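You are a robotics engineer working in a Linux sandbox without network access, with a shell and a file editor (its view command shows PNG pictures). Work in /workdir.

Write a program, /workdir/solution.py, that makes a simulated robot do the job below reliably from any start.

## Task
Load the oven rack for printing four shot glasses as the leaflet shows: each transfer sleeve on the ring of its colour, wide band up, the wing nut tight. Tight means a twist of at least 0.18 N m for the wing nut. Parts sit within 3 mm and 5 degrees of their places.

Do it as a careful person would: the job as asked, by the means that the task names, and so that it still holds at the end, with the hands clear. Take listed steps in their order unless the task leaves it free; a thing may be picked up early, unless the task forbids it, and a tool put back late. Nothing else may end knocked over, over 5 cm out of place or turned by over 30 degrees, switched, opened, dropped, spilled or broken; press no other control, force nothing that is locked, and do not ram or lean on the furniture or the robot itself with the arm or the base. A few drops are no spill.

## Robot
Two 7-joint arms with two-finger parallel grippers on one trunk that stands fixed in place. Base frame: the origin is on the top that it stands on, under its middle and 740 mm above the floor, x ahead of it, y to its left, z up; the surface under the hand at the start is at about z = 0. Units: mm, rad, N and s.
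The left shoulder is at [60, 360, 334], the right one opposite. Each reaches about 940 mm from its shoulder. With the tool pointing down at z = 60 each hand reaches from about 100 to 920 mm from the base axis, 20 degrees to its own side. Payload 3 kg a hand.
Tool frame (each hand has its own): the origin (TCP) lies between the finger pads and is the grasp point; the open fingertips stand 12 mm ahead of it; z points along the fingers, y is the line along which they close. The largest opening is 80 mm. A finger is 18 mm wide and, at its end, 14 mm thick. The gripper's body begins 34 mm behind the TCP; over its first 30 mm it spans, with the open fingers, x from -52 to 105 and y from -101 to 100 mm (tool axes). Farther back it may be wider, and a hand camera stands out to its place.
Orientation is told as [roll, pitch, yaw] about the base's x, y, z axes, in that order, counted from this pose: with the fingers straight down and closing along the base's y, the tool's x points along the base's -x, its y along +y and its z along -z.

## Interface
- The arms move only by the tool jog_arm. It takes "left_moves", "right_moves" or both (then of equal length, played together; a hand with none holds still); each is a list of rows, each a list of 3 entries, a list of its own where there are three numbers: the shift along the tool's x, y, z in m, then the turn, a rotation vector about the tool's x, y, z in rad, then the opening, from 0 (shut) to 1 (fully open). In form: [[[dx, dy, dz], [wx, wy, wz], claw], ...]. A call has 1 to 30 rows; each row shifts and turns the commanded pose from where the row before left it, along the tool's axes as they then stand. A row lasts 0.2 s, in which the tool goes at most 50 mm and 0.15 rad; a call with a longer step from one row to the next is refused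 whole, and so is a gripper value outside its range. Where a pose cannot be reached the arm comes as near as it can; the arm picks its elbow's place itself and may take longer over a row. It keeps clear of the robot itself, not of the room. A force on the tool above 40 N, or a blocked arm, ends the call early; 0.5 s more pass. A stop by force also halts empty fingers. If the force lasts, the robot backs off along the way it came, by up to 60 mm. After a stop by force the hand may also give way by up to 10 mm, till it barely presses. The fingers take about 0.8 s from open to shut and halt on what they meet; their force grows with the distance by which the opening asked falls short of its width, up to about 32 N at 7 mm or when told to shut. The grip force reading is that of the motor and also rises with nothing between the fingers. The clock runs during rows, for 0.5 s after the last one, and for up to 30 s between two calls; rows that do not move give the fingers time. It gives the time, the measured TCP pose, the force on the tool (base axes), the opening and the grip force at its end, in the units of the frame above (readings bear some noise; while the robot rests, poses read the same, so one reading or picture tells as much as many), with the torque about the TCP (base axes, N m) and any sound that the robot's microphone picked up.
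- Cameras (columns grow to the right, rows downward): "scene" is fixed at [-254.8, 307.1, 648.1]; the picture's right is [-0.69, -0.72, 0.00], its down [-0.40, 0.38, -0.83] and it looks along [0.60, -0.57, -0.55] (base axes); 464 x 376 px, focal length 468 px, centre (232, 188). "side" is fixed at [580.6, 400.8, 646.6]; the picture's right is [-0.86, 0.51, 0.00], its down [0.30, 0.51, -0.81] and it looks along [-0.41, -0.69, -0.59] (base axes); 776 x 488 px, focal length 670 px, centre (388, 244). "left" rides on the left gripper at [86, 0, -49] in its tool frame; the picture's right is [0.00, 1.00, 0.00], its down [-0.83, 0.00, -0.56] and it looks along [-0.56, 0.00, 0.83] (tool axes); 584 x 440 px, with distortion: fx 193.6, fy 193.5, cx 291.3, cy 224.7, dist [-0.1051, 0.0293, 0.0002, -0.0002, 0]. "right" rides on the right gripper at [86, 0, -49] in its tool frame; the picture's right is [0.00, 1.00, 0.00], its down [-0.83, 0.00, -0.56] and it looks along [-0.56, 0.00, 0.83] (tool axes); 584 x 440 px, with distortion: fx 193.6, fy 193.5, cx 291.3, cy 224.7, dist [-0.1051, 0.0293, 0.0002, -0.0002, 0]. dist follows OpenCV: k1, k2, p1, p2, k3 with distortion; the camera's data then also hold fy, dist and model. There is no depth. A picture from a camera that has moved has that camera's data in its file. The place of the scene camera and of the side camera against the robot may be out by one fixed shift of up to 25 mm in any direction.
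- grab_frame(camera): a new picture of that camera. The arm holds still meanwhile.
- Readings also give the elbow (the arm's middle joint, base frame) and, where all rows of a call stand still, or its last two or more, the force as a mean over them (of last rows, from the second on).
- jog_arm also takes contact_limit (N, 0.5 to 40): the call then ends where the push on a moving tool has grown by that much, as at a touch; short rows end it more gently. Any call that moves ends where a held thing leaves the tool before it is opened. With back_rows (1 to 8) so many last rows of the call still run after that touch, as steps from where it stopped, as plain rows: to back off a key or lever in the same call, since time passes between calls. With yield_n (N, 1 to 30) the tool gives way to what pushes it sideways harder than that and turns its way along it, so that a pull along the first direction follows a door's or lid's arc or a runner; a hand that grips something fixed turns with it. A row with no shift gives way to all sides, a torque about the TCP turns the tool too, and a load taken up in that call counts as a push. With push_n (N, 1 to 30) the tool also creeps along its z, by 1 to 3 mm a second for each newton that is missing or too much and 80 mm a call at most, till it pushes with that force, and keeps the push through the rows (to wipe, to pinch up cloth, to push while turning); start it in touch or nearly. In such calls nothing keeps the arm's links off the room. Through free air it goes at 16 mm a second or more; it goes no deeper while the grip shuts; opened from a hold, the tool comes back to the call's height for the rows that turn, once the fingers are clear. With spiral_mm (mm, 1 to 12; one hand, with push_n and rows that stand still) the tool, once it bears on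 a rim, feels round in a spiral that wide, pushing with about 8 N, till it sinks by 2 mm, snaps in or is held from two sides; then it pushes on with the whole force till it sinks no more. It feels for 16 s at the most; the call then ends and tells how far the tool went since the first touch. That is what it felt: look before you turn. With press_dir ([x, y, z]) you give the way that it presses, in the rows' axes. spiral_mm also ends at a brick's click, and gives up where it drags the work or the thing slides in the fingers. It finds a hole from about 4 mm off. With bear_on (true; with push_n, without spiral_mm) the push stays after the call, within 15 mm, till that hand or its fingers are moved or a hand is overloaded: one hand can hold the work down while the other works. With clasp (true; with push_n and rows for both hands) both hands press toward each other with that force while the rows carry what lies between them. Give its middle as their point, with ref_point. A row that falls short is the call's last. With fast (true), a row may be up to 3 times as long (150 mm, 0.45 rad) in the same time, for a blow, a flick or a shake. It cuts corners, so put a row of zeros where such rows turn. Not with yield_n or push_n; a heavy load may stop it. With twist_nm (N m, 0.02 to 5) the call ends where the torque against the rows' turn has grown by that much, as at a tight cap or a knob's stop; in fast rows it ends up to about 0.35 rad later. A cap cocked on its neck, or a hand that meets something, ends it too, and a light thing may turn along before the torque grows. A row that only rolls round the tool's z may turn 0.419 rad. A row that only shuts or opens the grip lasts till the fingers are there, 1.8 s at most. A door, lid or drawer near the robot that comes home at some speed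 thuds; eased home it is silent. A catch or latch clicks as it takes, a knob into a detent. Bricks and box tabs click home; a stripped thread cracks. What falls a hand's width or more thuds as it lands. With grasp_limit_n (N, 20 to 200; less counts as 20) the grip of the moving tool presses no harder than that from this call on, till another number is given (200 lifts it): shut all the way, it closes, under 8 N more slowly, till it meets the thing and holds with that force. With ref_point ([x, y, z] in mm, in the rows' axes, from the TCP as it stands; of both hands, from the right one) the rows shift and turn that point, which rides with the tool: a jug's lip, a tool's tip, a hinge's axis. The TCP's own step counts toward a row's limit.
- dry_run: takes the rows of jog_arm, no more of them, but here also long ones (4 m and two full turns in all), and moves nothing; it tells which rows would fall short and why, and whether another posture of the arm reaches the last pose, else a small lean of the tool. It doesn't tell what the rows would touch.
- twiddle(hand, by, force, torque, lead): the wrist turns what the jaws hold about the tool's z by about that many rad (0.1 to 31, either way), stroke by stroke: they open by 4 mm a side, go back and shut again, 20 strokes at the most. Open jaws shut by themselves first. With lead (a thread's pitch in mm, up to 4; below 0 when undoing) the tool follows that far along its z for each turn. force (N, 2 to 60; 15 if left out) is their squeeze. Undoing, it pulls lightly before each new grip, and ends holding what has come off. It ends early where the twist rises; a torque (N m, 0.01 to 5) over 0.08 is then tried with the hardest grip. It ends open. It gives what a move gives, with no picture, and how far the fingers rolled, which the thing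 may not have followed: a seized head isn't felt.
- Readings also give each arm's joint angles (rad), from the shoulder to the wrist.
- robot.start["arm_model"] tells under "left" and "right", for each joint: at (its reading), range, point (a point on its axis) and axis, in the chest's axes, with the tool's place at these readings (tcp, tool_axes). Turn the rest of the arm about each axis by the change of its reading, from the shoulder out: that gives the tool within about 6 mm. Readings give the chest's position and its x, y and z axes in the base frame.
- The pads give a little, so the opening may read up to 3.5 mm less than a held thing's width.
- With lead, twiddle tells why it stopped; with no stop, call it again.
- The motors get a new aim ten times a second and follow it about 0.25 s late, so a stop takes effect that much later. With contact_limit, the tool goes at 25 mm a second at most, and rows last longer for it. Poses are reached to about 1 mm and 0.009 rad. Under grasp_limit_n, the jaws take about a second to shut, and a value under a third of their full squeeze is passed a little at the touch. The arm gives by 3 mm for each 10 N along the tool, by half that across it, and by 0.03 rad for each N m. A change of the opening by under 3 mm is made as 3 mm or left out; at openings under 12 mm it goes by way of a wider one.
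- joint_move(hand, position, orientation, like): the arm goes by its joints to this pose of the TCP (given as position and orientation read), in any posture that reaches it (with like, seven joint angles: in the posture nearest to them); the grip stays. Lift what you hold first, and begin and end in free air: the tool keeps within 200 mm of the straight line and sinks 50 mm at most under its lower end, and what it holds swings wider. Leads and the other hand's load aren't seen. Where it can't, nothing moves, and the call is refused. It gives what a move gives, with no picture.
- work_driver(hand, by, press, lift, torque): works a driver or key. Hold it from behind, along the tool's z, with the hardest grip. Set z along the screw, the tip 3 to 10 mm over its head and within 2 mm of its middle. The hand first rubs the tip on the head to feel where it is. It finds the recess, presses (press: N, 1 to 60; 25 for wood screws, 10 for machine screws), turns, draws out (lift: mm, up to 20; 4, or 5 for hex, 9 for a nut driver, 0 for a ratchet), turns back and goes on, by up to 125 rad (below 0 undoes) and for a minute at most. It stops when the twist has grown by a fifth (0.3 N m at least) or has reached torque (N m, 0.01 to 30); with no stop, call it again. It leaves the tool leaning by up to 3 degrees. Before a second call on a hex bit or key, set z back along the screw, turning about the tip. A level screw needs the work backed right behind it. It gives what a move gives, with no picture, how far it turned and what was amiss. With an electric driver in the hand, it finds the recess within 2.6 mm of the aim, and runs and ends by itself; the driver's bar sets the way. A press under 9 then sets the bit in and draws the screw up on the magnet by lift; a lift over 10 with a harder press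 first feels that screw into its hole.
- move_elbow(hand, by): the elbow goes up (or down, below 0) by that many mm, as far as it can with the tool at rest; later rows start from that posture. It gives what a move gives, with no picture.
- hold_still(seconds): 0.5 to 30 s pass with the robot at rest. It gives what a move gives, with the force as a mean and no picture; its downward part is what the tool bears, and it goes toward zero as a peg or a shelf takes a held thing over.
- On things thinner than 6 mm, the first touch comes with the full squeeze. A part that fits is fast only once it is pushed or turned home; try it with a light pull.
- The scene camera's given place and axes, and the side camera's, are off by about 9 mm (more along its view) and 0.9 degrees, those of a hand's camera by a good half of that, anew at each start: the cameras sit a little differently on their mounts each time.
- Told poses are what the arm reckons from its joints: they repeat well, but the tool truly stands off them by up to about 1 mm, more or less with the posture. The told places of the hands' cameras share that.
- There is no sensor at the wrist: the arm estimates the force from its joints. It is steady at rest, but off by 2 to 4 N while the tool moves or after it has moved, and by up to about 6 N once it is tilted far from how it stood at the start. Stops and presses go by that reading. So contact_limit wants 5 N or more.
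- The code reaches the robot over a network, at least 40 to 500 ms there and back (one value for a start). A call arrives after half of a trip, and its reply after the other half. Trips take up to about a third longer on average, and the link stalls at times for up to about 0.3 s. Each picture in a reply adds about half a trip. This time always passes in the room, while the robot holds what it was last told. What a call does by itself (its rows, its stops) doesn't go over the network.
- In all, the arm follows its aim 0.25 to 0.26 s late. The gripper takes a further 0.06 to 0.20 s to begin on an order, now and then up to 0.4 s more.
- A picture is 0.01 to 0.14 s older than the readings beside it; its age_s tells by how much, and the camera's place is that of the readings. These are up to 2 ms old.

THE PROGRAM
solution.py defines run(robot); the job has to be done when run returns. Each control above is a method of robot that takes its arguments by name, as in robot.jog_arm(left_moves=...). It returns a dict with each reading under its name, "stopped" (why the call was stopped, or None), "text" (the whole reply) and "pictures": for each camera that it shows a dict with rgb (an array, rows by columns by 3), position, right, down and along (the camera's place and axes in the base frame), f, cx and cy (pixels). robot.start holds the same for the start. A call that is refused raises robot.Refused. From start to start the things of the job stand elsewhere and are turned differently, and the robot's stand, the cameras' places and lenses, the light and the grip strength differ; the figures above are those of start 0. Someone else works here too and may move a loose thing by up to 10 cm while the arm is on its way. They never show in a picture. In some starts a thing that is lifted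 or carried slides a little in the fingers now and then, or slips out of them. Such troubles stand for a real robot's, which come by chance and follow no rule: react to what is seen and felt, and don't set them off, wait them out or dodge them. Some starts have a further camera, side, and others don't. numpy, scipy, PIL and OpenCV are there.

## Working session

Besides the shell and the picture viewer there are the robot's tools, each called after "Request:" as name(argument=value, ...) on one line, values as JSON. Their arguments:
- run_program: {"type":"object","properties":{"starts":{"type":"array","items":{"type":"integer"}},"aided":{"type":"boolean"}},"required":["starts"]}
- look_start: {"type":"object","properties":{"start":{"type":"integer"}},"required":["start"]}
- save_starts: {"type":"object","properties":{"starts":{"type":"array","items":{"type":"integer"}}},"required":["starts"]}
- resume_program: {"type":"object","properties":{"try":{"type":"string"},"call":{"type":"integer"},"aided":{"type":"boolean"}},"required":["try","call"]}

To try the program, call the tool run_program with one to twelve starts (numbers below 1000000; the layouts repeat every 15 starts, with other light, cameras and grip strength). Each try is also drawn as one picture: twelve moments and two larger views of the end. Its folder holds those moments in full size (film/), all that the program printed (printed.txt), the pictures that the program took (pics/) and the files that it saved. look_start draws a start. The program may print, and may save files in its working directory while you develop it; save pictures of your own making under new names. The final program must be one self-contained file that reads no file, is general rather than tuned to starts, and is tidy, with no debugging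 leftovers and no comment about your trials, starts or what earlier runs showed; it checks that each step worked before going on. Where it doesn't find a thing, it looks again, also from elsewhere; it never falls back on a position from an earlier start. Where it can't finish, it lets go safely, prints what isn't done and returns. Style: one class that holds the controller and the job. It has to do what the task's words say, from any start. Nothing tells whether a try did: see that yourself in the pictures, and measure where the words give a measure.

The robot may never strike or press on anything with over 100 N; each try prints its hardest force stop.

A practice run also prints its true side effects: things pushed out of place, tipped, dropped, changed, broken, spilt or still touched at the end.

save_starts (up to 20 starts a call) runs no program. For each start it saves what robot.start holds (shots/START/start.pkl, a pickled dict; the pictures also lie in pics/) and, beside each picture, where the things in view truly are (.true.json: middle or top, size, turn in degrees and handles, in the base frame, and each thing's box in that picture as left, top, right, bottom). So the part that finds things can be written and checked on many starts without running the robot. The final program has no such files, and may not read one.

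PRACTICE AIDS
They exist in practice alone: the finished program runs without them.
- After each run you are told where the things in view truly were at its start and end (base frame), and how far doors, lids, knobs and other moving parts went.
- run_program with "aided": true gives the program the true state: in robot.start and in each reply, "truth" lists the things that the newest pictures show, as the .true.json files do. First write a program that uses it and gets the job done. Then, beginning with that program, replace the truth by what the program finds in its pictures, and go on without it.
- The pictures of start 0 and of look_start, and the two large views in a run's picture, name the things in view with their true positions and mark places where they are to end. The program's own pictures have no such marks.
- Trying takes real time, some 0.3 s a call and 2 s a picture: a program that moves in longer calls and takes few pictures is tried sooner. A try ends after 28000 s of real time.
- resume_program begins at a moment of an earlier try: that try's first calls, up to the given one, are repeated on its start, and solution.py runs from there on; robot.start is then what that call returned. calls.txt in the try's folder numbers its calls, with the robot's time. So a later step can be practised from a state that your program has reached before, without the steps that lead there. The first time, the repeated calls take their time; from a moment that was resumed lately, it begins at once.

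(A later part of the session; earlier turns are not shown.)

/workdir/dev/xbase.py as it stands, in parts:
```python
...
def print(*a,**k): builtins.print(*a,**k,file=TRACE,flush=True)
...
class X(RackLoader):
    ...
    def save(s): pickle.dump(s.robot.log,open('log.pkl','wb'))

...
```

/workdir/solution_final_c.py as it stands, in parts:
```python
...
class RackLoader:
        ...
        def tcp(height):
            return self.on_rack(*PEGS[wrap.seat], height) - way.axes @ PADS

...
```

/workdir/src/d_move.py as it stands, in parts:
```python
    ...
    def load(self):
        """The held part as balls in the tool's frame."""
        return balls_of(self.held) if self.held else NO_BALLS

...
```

```bash
cd /workdir; cat > /tmp/path.py <<'E'
import json,glob,sys,os,numpy as np
from scipy.spatial.transform import Rotation
rel=np.array([[0,1,0],[-.83,0,-.56],[-.56,0,.83]]).T
for f in sorted(glob.glob('runs/%s/pics/*_right.json'%sys.argv[1]),key=lambda f:int(os.path.basename(f).split('_')[0])):
    n=int(os.path.basename(f).split('_')[0])
    if not int(sys.argv[2])<=n<=int(sys.argv[3]): continue
    j=json.load(open(f)); cam=np.stack([j['right'],j['down'],j['along']],1)
    axes=Rotation.from_matrix(cam@np.linalg.inv(rel)).as_matrix(); tcp=np.array(j['position'])-axes@[86,0,-49]
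    print(n,tcp.round().astype(int).tolist(),end=' | ')
print()
E
python /tmp/path.py 077_start276 330 900
```

```text
331 [387, -586, 175] | 334 [231, -304, 188] | 336 [203, -331, 165] | 338 [201, -330, 165] | 345 [230, -303, 189] | 347 [299, -438, 169] | 349 [349, -373, 153] | 352 [304, -373, 146] | 354 [294, -294, 169] | 359 [345, -195, 169] | 361 [329, -159, 87] | 367 [344, -196, 169] | 370 [226, -292, 181] | 372 [191, -313, 157] | 374 [191, -312, 158] | 376 [190, -312, 157] | 383 [227, -294, 180] | 387 [284, -157, 170] | 389 [249, -178, 89] | 395 [284, -157, 171] | 400 [233, -459, 181] | 402 [197, -440, 159] | 404 [199, -440, 158] | 406 [198, -440, 157] | 414 [235, -456, 180] | 418 [315, -245, 171] | 420 [278, -260, 88] | 426 [315, -244, 170] | 429 [318, -362, 181] | 431 [279, -349, 159] | 433 [280, -349, 158] | 435 [281, -347, 158] | 443 [319, -360, 180] | 447 [191, -203, 170] | 449 [162, -231, 87] | 455 [191, -203, 170] | 458 [339, -397, 181] | 460 [297, -391, 159] | 462 [297, -391, 158] | 469 [336, -398, 181] | 471 [299, -437, 169] | 473 [350, -373, 154] | 475 [305, -373, 146] | 478 [295, -295, 169] | 484 [413, -228, 170] | 486 [414, -228, 47] | 492 [413, -228, 171] | 504 [426, -443, 412] | 506 [363, -353, 408] | 508 [426, -262, 413] | 510 [380, -122, 406] | 512 [283, -140, 350] | 514 [348, -303, 350] | 516 [452, -383, 351] | 518 [330, -489, 350] | 520 [299, -437, 169] | 523 [305, -373, 146] | 525 [295, -295, 169] | 528 [288, -493, 230] | 530 [449, -492, 230] | 532 [478, -352, 230] | 534 [458, -213, 230] | 536 [275, -151, 230] | 538 [423, -424, 382] | 541 [360, -334, 378] | 543 [422, -244, 382] | 545 [377, -103, 375] | 547 [280, -120, 319] | 549 [345, -284, 319] | 551 [448, -364, 321] | 553 [328, -468, 319] | 555 [299, -437, 169] | 557 [305, -372, 146] | 559 [294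, -294, 169] | 561 [285, -474, 199] | 563 [445, -483, 199] | 566 [455, -193, 199] | 568 [272, -132, 200] | 571 [420, -428, 381] | 573 [357, -338, 377] | 575 [421, -248, 381] | 577 [375, -107, 374] | 579 [278, -124, 319] | 581 [343, -288, 319] | 583 [447, -368, 320] | 585 [325, -473, 319] | 587 [299, -437, 169] | 589 [305, -373, 147] | 591 [294, -295, 169] | 593 [283, -478, 199] | 595 [442, -486, 198] | 598 [452, -207, 199] | 600 [270, -136, 198] | 603 [416, -422, 387] | 605 [353, -332, 383] | 607 [416, -242, 387] | 609 [371, -103, 380] | 611 [273, -119, 324] | 613 [339, -283, 324] | 615 [441, -361, 326] | 617 [320, -467, 324] | 619 [298, -437, 169] | 621 [303, -372, 146] | 623 [293, -295, 169] | 625 [279, -473, 204] | 627 [438, -481, 204] | 630 [469, -332, 204] | 633 [448, -192, 204] | 635 [265, -131, 204] | 638 [422, -415, 391] | 640 [359, -325, 387] | 642 [422, -235, 391] | 644 [376, -95, 384] | 646 [279, -111, 328] | 648 [344, -276, 328] | 650 [448, -356, 330] | 652 [326, -461, 328] | 654 [299, -438, 169] | 657 [304, -373, 146] | 659 [294, -294, 169] | 661 [284, -466, 208] | 663 [444, -475, 209] | 666 [475, -325, 208] | 669 [454, -185, 208] | 671 [271, -124, 208] | 674 [427, -436, 406] | 676 [364, -345, 402] | 678 [427, -255, 406] | 680 [382, -115, 399] | 682 [283, -132, 344] | 684 [349, -296, 344] | 686 [453, -376, 345] | 688 [331, -481, 343] | 690 [299, -437, 169] | 693 [305, -374, 147] | 695 [294, -295, 169] | 697 [289, -485, 224] | 699 [450, -485, 224] | 702 [478, -336, 223] | 705 [460, -205, 224] | 707 [276, -144, 224] | 710 [401, -422, 382] | 712 [338, -332, 378] | 714 [401, -241, 382] | 716 [355, -102, 375] | 718 [258, -118, 320] | 720 [324, -282, 319] | 722 [427, -361, 321] | 724 [306, -466, 320] | 726 [299, -438, 169] | 728 [305, -373, 146] | 730 [294, -294,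 169] | 732 [264, -471, 199] | 734 [424, -481, 200] | 737 [454, -333, 199] | 740 [433, -200, 200] | 742 [251, -130, 200] | 745 [404, -410, 403] | 747 [341, -320, 399] | 749 [404, -230, 402] | 751 [359, -89, 396] | 753 [261, -106, 340] | 755 [326, -270, 340] | 757 [430, -350, 342] | 759 [308, -456, 340] | 761 [298, -438, 169] | 764 [304, -373, 146] | 766 [293, -294, 169] | 768 [266, -460, 220] | 770 [427, -460, 221] | 772 [457, -320, 221] | 775 [436, -180, 220] | 777 [254, -119, 220] | 781 [399, -415, 390] | 783 [337, -326, 386] | 785 [399, -236, 391] | 787 [355, -97, 383] | 789 [257, -113, 328] | 791 [322, -275, 328] | 793 [425, -356, 329] | 795 [304, -460, 328] | 797 [299, -437, 169] | 800 [304, -372, 147] | 802 [294, -294, 169] | 804 [262, -466, 208] | 806 [422, -466, 207] | 809 [452, -325, 208] | 812 [431, -176, 207] | 814 [250, -124, 208] | 
```

```bash
cd /workdir/runs/077_start276; python - <<'E'
from PIL import Image, ImageDraw
fs=[484,486,492,504,514,516,530,532,566]
W=Image.new('RGB',(3*584,3*440))
for i,f in enumerate(fs):
    im=Image.open('pics/%d_right.png'%f).convert('RGB'); ImageDraw.Draw(im).text((5,5),str(f),fill=(255,255,0))
    W.paste(im,(i%3*584,i//3*440))
W.save('/tmp/v.png')
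E
sed -n 440,475p calls.txt | tr '\n' ';'
```

```text
440 575.0 s joint_move;441 576.8 s joint_move;442 578.5 s joint_move;443 579.7 s jog_arm;444 579.8 s grab_frame;445 581.9 s jog_arm;446 581.9 s grab_frame;447 582.8 s jog_arm;448 584.2 s jog_arm;449 585.4 s jog_arm;450 586.8 s jog_arm;451 588.8 s jog_arm;452 588.9 s grab_frame;453 590.9 s joint_move;454 592.5 s joint_move;455 593.9 s joint_move;456 595.4 s joint_move;457 596.9 s joint_move;458 598.5 s joint_move;459 600.1 s joint_move;460 601.5 s joint_move;461 602.6 s jog_arm;462 604.4 s joint_move;463 604.5 s grab_frame;464 605.8 s joint_move;465 605.8 s grab_frame;466 607.2 s joint_move;467 607.2 s grab_frame;468 608.6 s joint_move;469 608.7 s grab_frame;470 610.4 s joint_move;471 610.4 s grab_frame;472 612.0 s joint_move;473 612.0 s grab_frame;474 613.5 s joint_move;475 613.6 s grab_frame;
```

View /tmp/v.png

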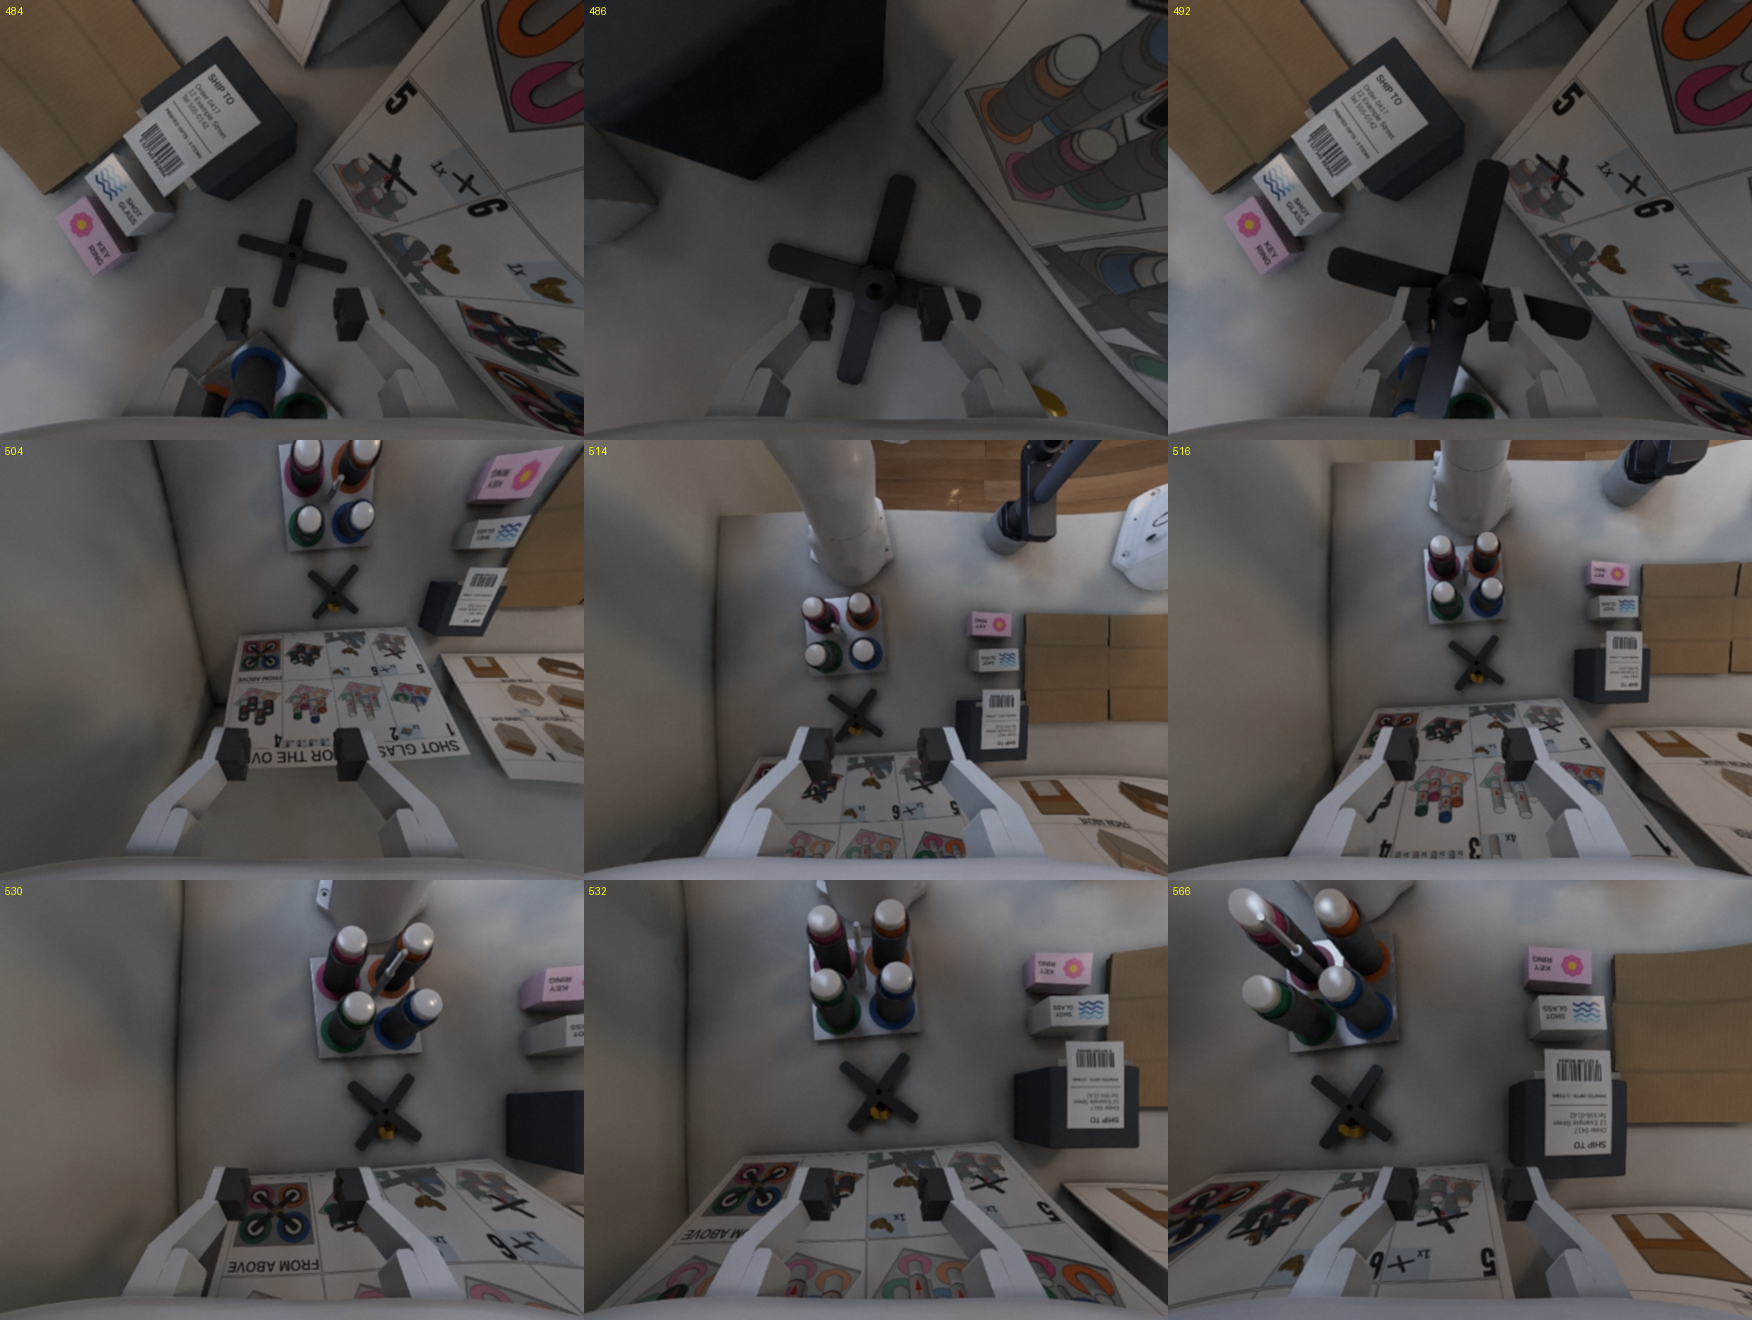

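```bash
cd /workdir/runs/077_start276; python - <<'E'
from PIL import Image, ImageDraw, ImageEnhance
import numpy as np
items=[(484,(293,252)),(530,(385,230)),(532,(294,212)),(566,(182,227)),(534,None),(563,None)]
W=Image.new('RGB',(3*560,2*560))
for i,(f,c) in enumerate(items):
    im=Image.open('pics/%d_right.png'%f).convert('RGB')
    if c is None: c={534:(185,215),563:(385,230)}[f]
    im=im.crop((c[0]-70,c[1]-70,c[0]+70,c[1]+70)).resize((560,560),Image.LANCZOS)
    im=Image.fromarray((255*(np.array(im)/255*1.6).clip(0,1)**.65).astype('uint8'))
    ImageDraw.Draw(im).text((5,5),str(f),fill=(255,255,0))
    W.paste(im,(i%3*560,i//3*560))
W.save('/tmp/v.png')
E
sed -n 1,140p ../../src/b_see.py | sed -n 40,110p
```

```text
def edge_field(rgb, floor):
    """Edge strength (0 to 1) with the doubled angle of its normal, as two channels."""
    shade = np.log(rgb + 20)
    dx, dy = (cv2.Sobel(shade, cv2.CV_32F, axis, 1 - axis, scale=1 / 8) for axis in (0, 1))
    tensor = cv2.GaussianBlur(np.dstack([(dx * dx - dy * dy).sum(2), 2 * (dx * dy).sum(2), (dx * dx + dy * dy).sum(2)]),
                              (0, 0), .8)
    return tensor[..., :2] / (tensor[..., 2:] + floor ** 2)


def circle(radius, z, centre=(0, 0), count=48):
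    return heading(np.arange(count) * 2 * np.pi / count) * radius + (*centre, z)


def slab(corners, normal):
    return np.vstack([np.add(corners, normal), np.subtract(corners, normal)]).astype(float)


def shape(solids, rims=(), bore=None):
    """solids: convex point sets; rims: closed lines on top; bore: the upper and lower rim of a tube."""
    return SimpleNamespace(solids=solids, rims=list(rims), bore=bore)


def tube(inner, outer, height):
    return shape([np.vstack([circle(outer, 0), circle(outer, height)])], [circle(outer, height)],
                 (circle(inner, height), circle(inner, 0)))


BAR = [(x * reach, y * half, 1.5) for reach, half in ((66, 9), (69.5, 7.5), (71, 4)) for x in (-1, 1) for y in (-1, 1)]
WING = [(x, 0, z) for x, z in ((8, 1), (14.8, 5.9), (17.6, 8.7), (19.7, 12.4), (20.7, 16.2), (20.2, 19.5), (18.5, 21.6),
                              (15.9, 22), (12.9, 20.7), (10, 17.9), (7.9, 14.3), (6.9, 10.4))]
BRASS = np.vstack([circle(6.6, 12, count=12), [(side * x, 0, z) for side in (-1, 1) for x, z in
                                               ((11, 8), (11, 15), (14, 10), (14, 18), (17, 12), (17, 19), (18.5, 16))]])
ROUND = ('glass', 'sleeve', 'wrap')
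SHAPES = {
    'glass': shape([np.vstack([circle(19, 0), circle(19, 78), circle(17.5, 80)])], [circle(18.5, 79.4)]),
    'sleeve': tube(19.9, 20.4, 74),
    'wrap': tube(22, 26, 64),
    'cross': shape([slab(BAR, (0, 0, 1.5)), slab(BAR, (0, 0, 1.5))[:, [1, 0, 2]], np.vstack([circle(13, 0), circle(13, 16)])],
                   [circle(13, 16), circle(5, 16)]),
    'nut': shape([np.vstack([circle(9, 0), circle(9, 12.2)]), slab(WING, (0, 1.8, 0)), slab(WING, (0, 1.8, 0)) * (-1, 1, 1)],
                 [circle(9, 12.2), circle(4.3, 12.2)]),
    'rack': shape([], [circle(RING_RADIUS, PLATE, peg) for peg in PEGS.values()])}


def outline(name, eye, spacing):
    """Points along the edges of a shape that show from an eye, and their tangents, in the shape's frame."""
    form = SHAPES[name]
    if name in ROUND and eye[2] < 0:
        mirror, top = np.array([1, 1, -1]), SORTS[name].height * UP
        points, tangents = outline(name, top + eye * mirror, spacing)
        return top + points * mirror, tangents * mirror
    gaze = np.linalg.svd([eye - (0, 0, 20)])[2]

    def flat(points):
        local = (points - eye) @ gaze.T
        return local[:, 1:] / abs(local[:, :1])

    def along(corners):
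        closed = np.vstack([corners, corners[:1]])
        run = np.r_[0, np.cumsum(length(np.diff(flat(closed), axis=0)))]
        at = np.linspace(0, run[-1], max(int(run[-1] / spacing), 8), endpoint=False)
        before, after = (np.stack([np.interp((at + step) % run[-1], run, line) for line in closed.T], 1)
                         for step in (-spacing / 3, spacing / 3))
        return np.hstack([(before + after) / 2, after - before])

    def depth(points, corners):
        """How far inside the corners' outline the points appear."""
        hull = cv2.convexHull(flat(corners).astype(np.float32))[:, 0].astype(float)
        sides = np.roll(hull, -1, 0) - hull
```

View /tmp/v.png

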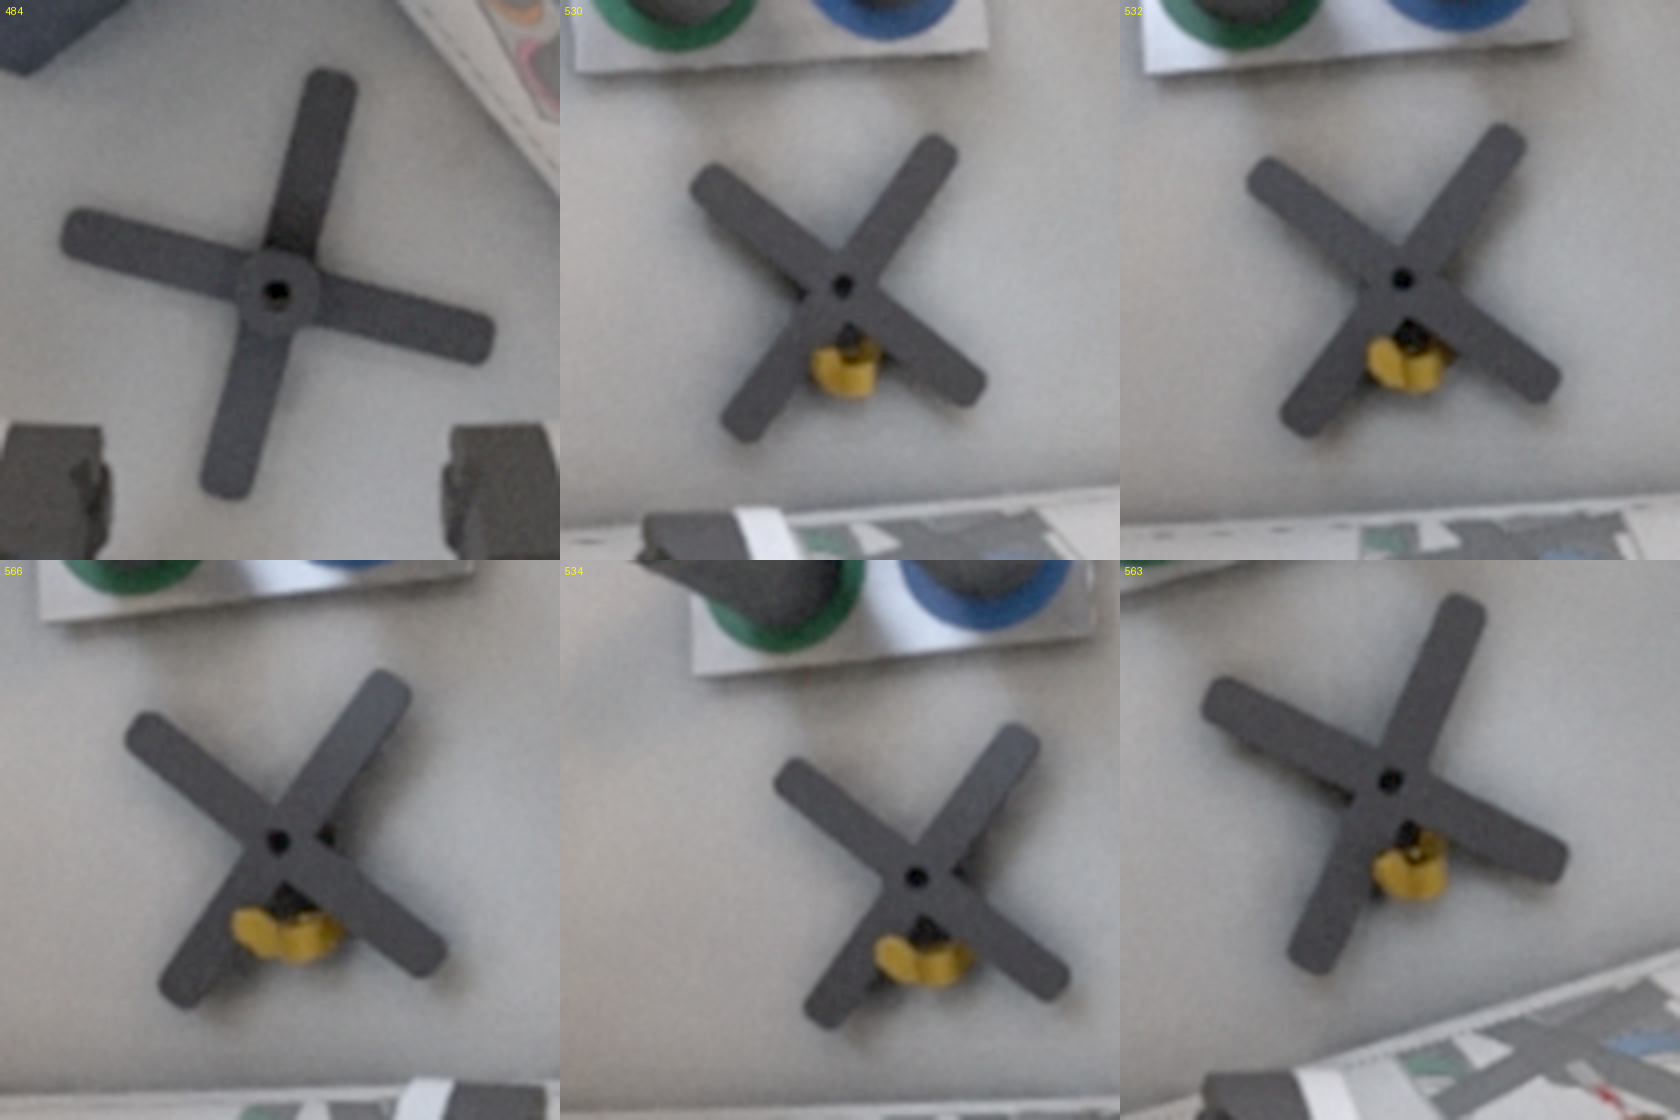

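```bash
cd /workdir; python /tmp/path.py 077_start270 0 2000; cat runs/077_start270/printed.txt
```

```text
0 [383, -423, 321] | 7 [412, -431, 395] | 9 [348, -341, 391] | 11 [412, -251, 395] | 14 [366, -111, 388] | 16 [269, -127, 333] | 18 [334, -291, 332] | 21 [437, -372, 334] | 23 [289, -350, 169] | 25 [295, -286, 146] | 28 [284, -208, 169] | 32 [237, -284, 155] | 44 [257, -263, 153] | 54 [370, -389, 180] | 57 [370, -390, 99] | 64 [370, -390, 179] | 75 [247, -336, 180] | 77 [214, -312, 121] | 84 [245, -336, 179] | 94 [404, -379, 180] | 96 [443, -369, 100] | 103 [404, -379, 180] | 110 [238, -190, 180] | 112 [214, -222, 121] | 114 [213, -221, 119] | 121 [239, -189, 179] | 126 [295, -415, 180] | 128 [295, -414, 101] | 134 [295, -415, 181] | 139 [301, -309, 181] | 141 [299, -308, 120] | 143 [300, -308, 122] | 145 [300, -308, 121] | 153 [300, -307, 181] | 160 [220, -446, 180] | 162 [183, -431, 99] | 169 [219, -446, 180] | 175 [304, -181, 180] | 177 [299, -220, 123] | 180 [298, -219, 122] | 182 [298, -220, 122] | 188 [305, -179, 182] | 193 [309, -332, 169] | 198 [313, -257, 146] | 201 [304, -189, 169] | 209 [369, -454, 177] | 211 [367, -452, 96] | 218 [370, -454, 176] | 235 [238, -190, 189] | 237 [214, -221, 165] | 239 [214, -221, 165] | 245 [238, -189, 188] | 253 [465, -522, 176] | 255 [463, -520, 97] | 261 [463, -522, 176] | 267 [301, -308, 190] | 269 [299, -309, 167] | 275 [299, -308, 190] | 280 [329, -490, 176] | 282 [305, -521, 97] | 288 [328, -491, 177] | 292 [315, -185, 190] | 294 [298, -222, 165] | 301 [315, -186, 188] | 309 [203, -484, 174] | 311 [163, -494, 94] | 317 [204, -484, 174] | 324 [422, -422, 378] | 326 [359, -332, 374] | 328 [422, -242, 377] | 330 [377, -102, 371] | 332 [279, -118, 315] | 334 [344, -283, 315] | 337 [331, -460, 315] | 341 [310, -332, 168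] | 348 [314, -257, 146] | 351 [306, -189, 168] | 356 [285, -472, 195] | 361 [454, -183, 195] | 363 [271, -130, 195] | 370 [187, -460, 143] | 380 [408, -418, 386] | 385 [345, -328, 381] | 387 [408, -238, 386] | 389 [362, -98, 378] | 392 [265, -113, 323] | 394 [331, -278, 323] | 396 [434, -358, 324] | 398 [317, -455, 323] | 400 [311, -332, 168] | 402 [316, -267, 146] | 405 [306, -189, 169] | 407 [270, -468, 203] | 409 [431, -468, 203] | 412 [461, -327, 203] | 416 [440, -178, 203] | 418 [257, -127, 203] | 422 [485, -444, 143] | 424 [525, -434, 243] | 429 [361, -469, 170] | 431 [321, -480, 50] | 437 [361, -470, 170] | 439 [361, -470, 170] | 445 [376, -464, 182] | 448 [361, -469, 170] | 450 [323, -480, 50] | 456 [361, -468, 171] | 462 [343, -417, 170] | 468 [343, -416, 170] | 474 [380, -396, 175] | 476 [344, -414, 96] | 482 [380, -395, 176] | 485 [247, -338, 188] | 487 [213, -311, 167] | 489 [214, -311, 166] | 495 [246, -336, 187] | 497 [309, -332, 168] | 499 [360, -267, 153] | 501 [315, -267, 146] | 503 [304, -189, 168] | 507 [232, -28, 170] | 509 [252, -63, 87] | 515 [233, -29, 169] | 519 [255, -286, 181] | 521 [215, -289, 157] | 523 [215, -288, 157] | 525 [213, -289, 157] | 532 [255, -289, 178] | 535 [313, -101, 170] | 537 [284, -130, 88] | 543 [313, -101, 171] | 547 [237, -182, 181] | 549 [203, -204, 159] | 551 [204, -204, 158] | 553 [205, -204, 158] | 559 [240, -184, 181] | 565 [128, -85, 170] | 567 [128, -85, 89] | 573 [128, -84, 170] | 578 [329, -272, 182] | 580 [291, -289, 158] | 582 [292, -289, 158] | 589 [330, -275, 180] | 592 [266, -122, 171] | 594 [246, -158, 88] | 600 [266, -122, 171] | 602 [347, -223, 182] | 604 [311, -242, 158] | 606 [311, -242, 158] | 612 [347, -222, 182] | 614 [308, -332, 169] | 616 [360, -268, 153] | 618 [315, -268, 146] | 620 [305, -189, 169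] | 624 [443, -149, 170] | 626 [454, -112, 46] | 633 [443, -149, 171] | 636 [297, -273, 169] | 638 [259, -267, 147] | 641 [259, -267, 109] | 646 [298, -272, 167] | 649 [415, -436, 375] | 651 [352, -346, 371] | 653 [415, -256, 375] | 655 [370, -115, 368] | 657 [272, -132, 313] | 659 [338, -296, 313] | 661 [441, -377, 314] | 663 [310, -332, 169] | 665 [316, -267, 146] | 667 [305, -189, 169] | 671 [291, -244, 170] | 673 [257, -266, 135] | 681 [415, -444, 385] | 683 [351, -354, 381] | 685 [415, -264, 385] | 687 [369, -124, 378] | 689 [272, -140, 323] | 691 [338, -304, 323] | 693 [441, -384, 324] | 695 [309, -331, 169] | 697 [315, -267, 146] | 699 [305, -188, 169] | 702 [276, -484, 202] | 705 [437, -485, 202] | 709 [467, -345, 203] | 712 [447, -214, 203] | 715 [264, -152, 203] | 718 [400, -226, 170] | 720 [361, -233, 52] | 726 [399, -226, 171] | 729 [297, -256, 170] | 731 [258, -267, 145] | 734 [258, -266, 109] | 740 [297, -257, 167] | 742 [310, -332, 168] | 744 [359, -267, 154] | 746 [315, -267, 146] | 748 [305, -189, 169] | 750 [422, -450, 392] | 752 [358, -360, 388] | 754 [422, -271, 392] | 756 [376, -130, 385] | 758 [279, -147, 329] | 760 [345, -310, 329] | 762 [448, -391, 331] | 764 [310, -333, 169] | 766 [315, -267, 146] | 768 [305, -188, 169] | 781 [425, -442, 392] | 783 [361, -354, 388] | 785 [425, -263, 393] | 787 [380, -123, 386] | 789 [281, -140, 330] | 791 [347, -304, 331] | 793 [450, -383, 331] | 795 [310, -331, 169] | 797 [316, -268, 146] | 799 [305, -189, 169] | 814 [420, -438, 377] | 816 [357, -347, 373] | 818 [420, -257, 377] | 820 [374, -117, 370] | 822 [277, -134, 314] | 824 [343, -296, 315] | 826 [446, -376, 316] | 828 [330, -473, 314] | 830 [310, -332, 168] | 832 [316, -268, 146] | 834 [306, -189, 169] | 855 [402, -417, 392] | 857 [339, -327, 387] | 859 [403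, -236, 392] | 861 [357, -96, 385] | 863 [259, -113, 329] | 865 [325, -277, 329] | 867 [428, -357, 331] | 869 [312, -453, 329] | 871 [309, -332, 168] | 873 [316, -267, 146] | 875 [306, -189, 169] | 879 [440, -404, 170] | 881 [420, -439, 44] | 887 [440, -404, 171] | 890 [297, -257, 166] | 892 [259, -266, 144] | 898 [298, -256, 166] | 
The rack is loaded and the wing nut is tight.
```

View /workdir/runs/077_start270/film.png

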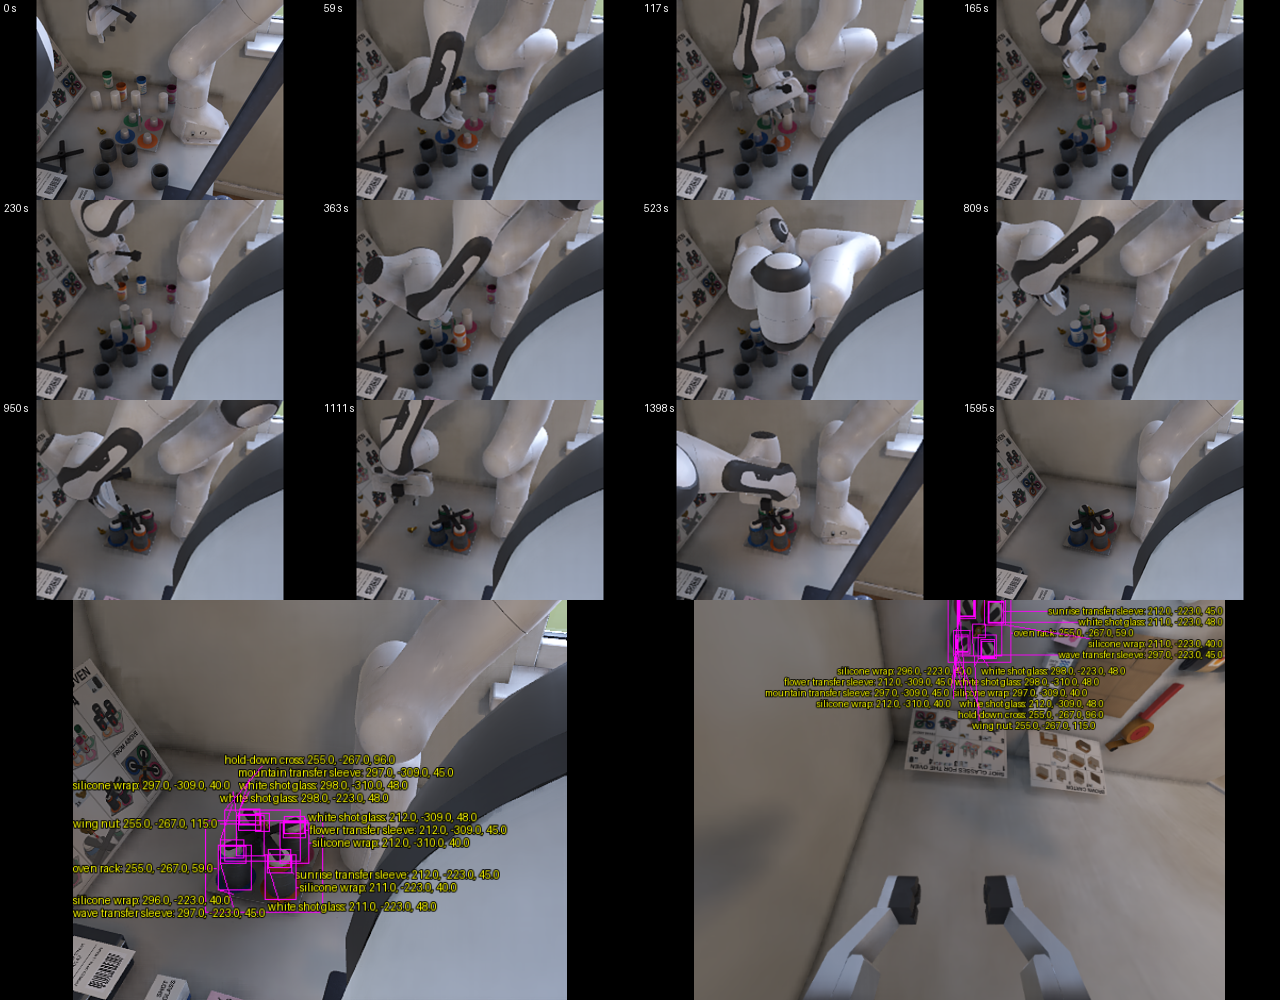

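```bash
cd /workdir/runs/077_start270; python - <<'E'
from PIL import Image, ImageDraw
import numpy as np
fs=[626,633,638,641,646,671,673,689,718,720,734,740]
W=Image.new('RGB',(4*480,3*362))
for i,f in enumerate(fs):
    im=Image.open('pics/%d_right.png'%f).convert('RGB').crop((92,70,492,372)).resize((480,362),Image.LANCZOS)
    im=Image.fromarray((255*(np.array(im)/255*1.3).clip(0,1)**.75).astype('uint8'))
    ImageDraw.Draw(im).text((5,5),str(f),fill=(255,255,0))
    W.paste(im,(i%4*480,i//4*362))
W.save('/tmp/v.png')
E
awk '{d=$2-p; p=$2; if ($1>=575 && $1<=650) printf "%s %s %.1f; ", $1, substr($4,1,4), d}' calls.txt; ls film
```

```text
575 grab 0.1; 576 jog_ 0.9; 577 jog_ 1.5; 578 jog_ 1.2; 579 jog_ 1.4; 580 jog_ 2.0; 581 grab 0.0; 582 join 1.8; 583 join 1.9; 584 grab 0.1; 585 jog_ 1.2; 586 grab 0.1; 587 jog_ 1.7; 588 jog_ 2.0; 589 grab 0.1; 590 jog_ 0.9; 591 jog_ 1.2; 592 jog_ 1.0; 593 jog_ 1.2; 594 grab 0.0; 595 jog_ 1.2; 596 join 1.8; 597 grab 0.1; 598 join 1.4; 599 grab 0.1; 600 join 1.2; 601 grab 0.0; 602 join 1.4; 603 grab 0.1; 604 join 1.6; 605 grab 0.1; 606 join 1.5; 607 grab 0.1; 608 join 1.4; 609 grab 0.1; 610 join 2.5; 611 grab 0.0; 612 join 1.3; 613 grab 0.1; 614 join 1.6; 615 grab 0.1; 616 join 18.5; 617 jog_ 0.8; 618 grab 0.1; 619 jog_ 1.3; 620 grab 0.0; 621 jog_ 0.9; 622 jog_ 1.5; 623 jog_ 1.2; 624 jog_ 1.6; 625 jog_ 1.3; 626 jog_ 1.2; 627 join 2.0; 628 grab 0.1; 629 join 1.6; 630 grab 0.1; 631 join 1.3; 632 grab 0.1; 633 join 1.4; 634 grab 0.1; 635 join 1.6; 636 grab 0.0; 637 join 1.5; 638 grab 0.1; 639 join 1.4; 640 grab 0.1; 641 join 6.8; 642 grab 0.1; 643 join 1.4; 644 grab 0.1; 645 join 1.6; 646 grab 0.1; 647 join 13.6; 648 join 1.5; 649 grab 0.1; 650 join 1.5; 00_0s.png
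01_59s.png
02_117s.png
03_165s.png
04_230s.png
05_363s.png
06_523s.png
07_809s.png
08_950s.png
09_1111s.png
10_1398s.png
11_1595s.png
```

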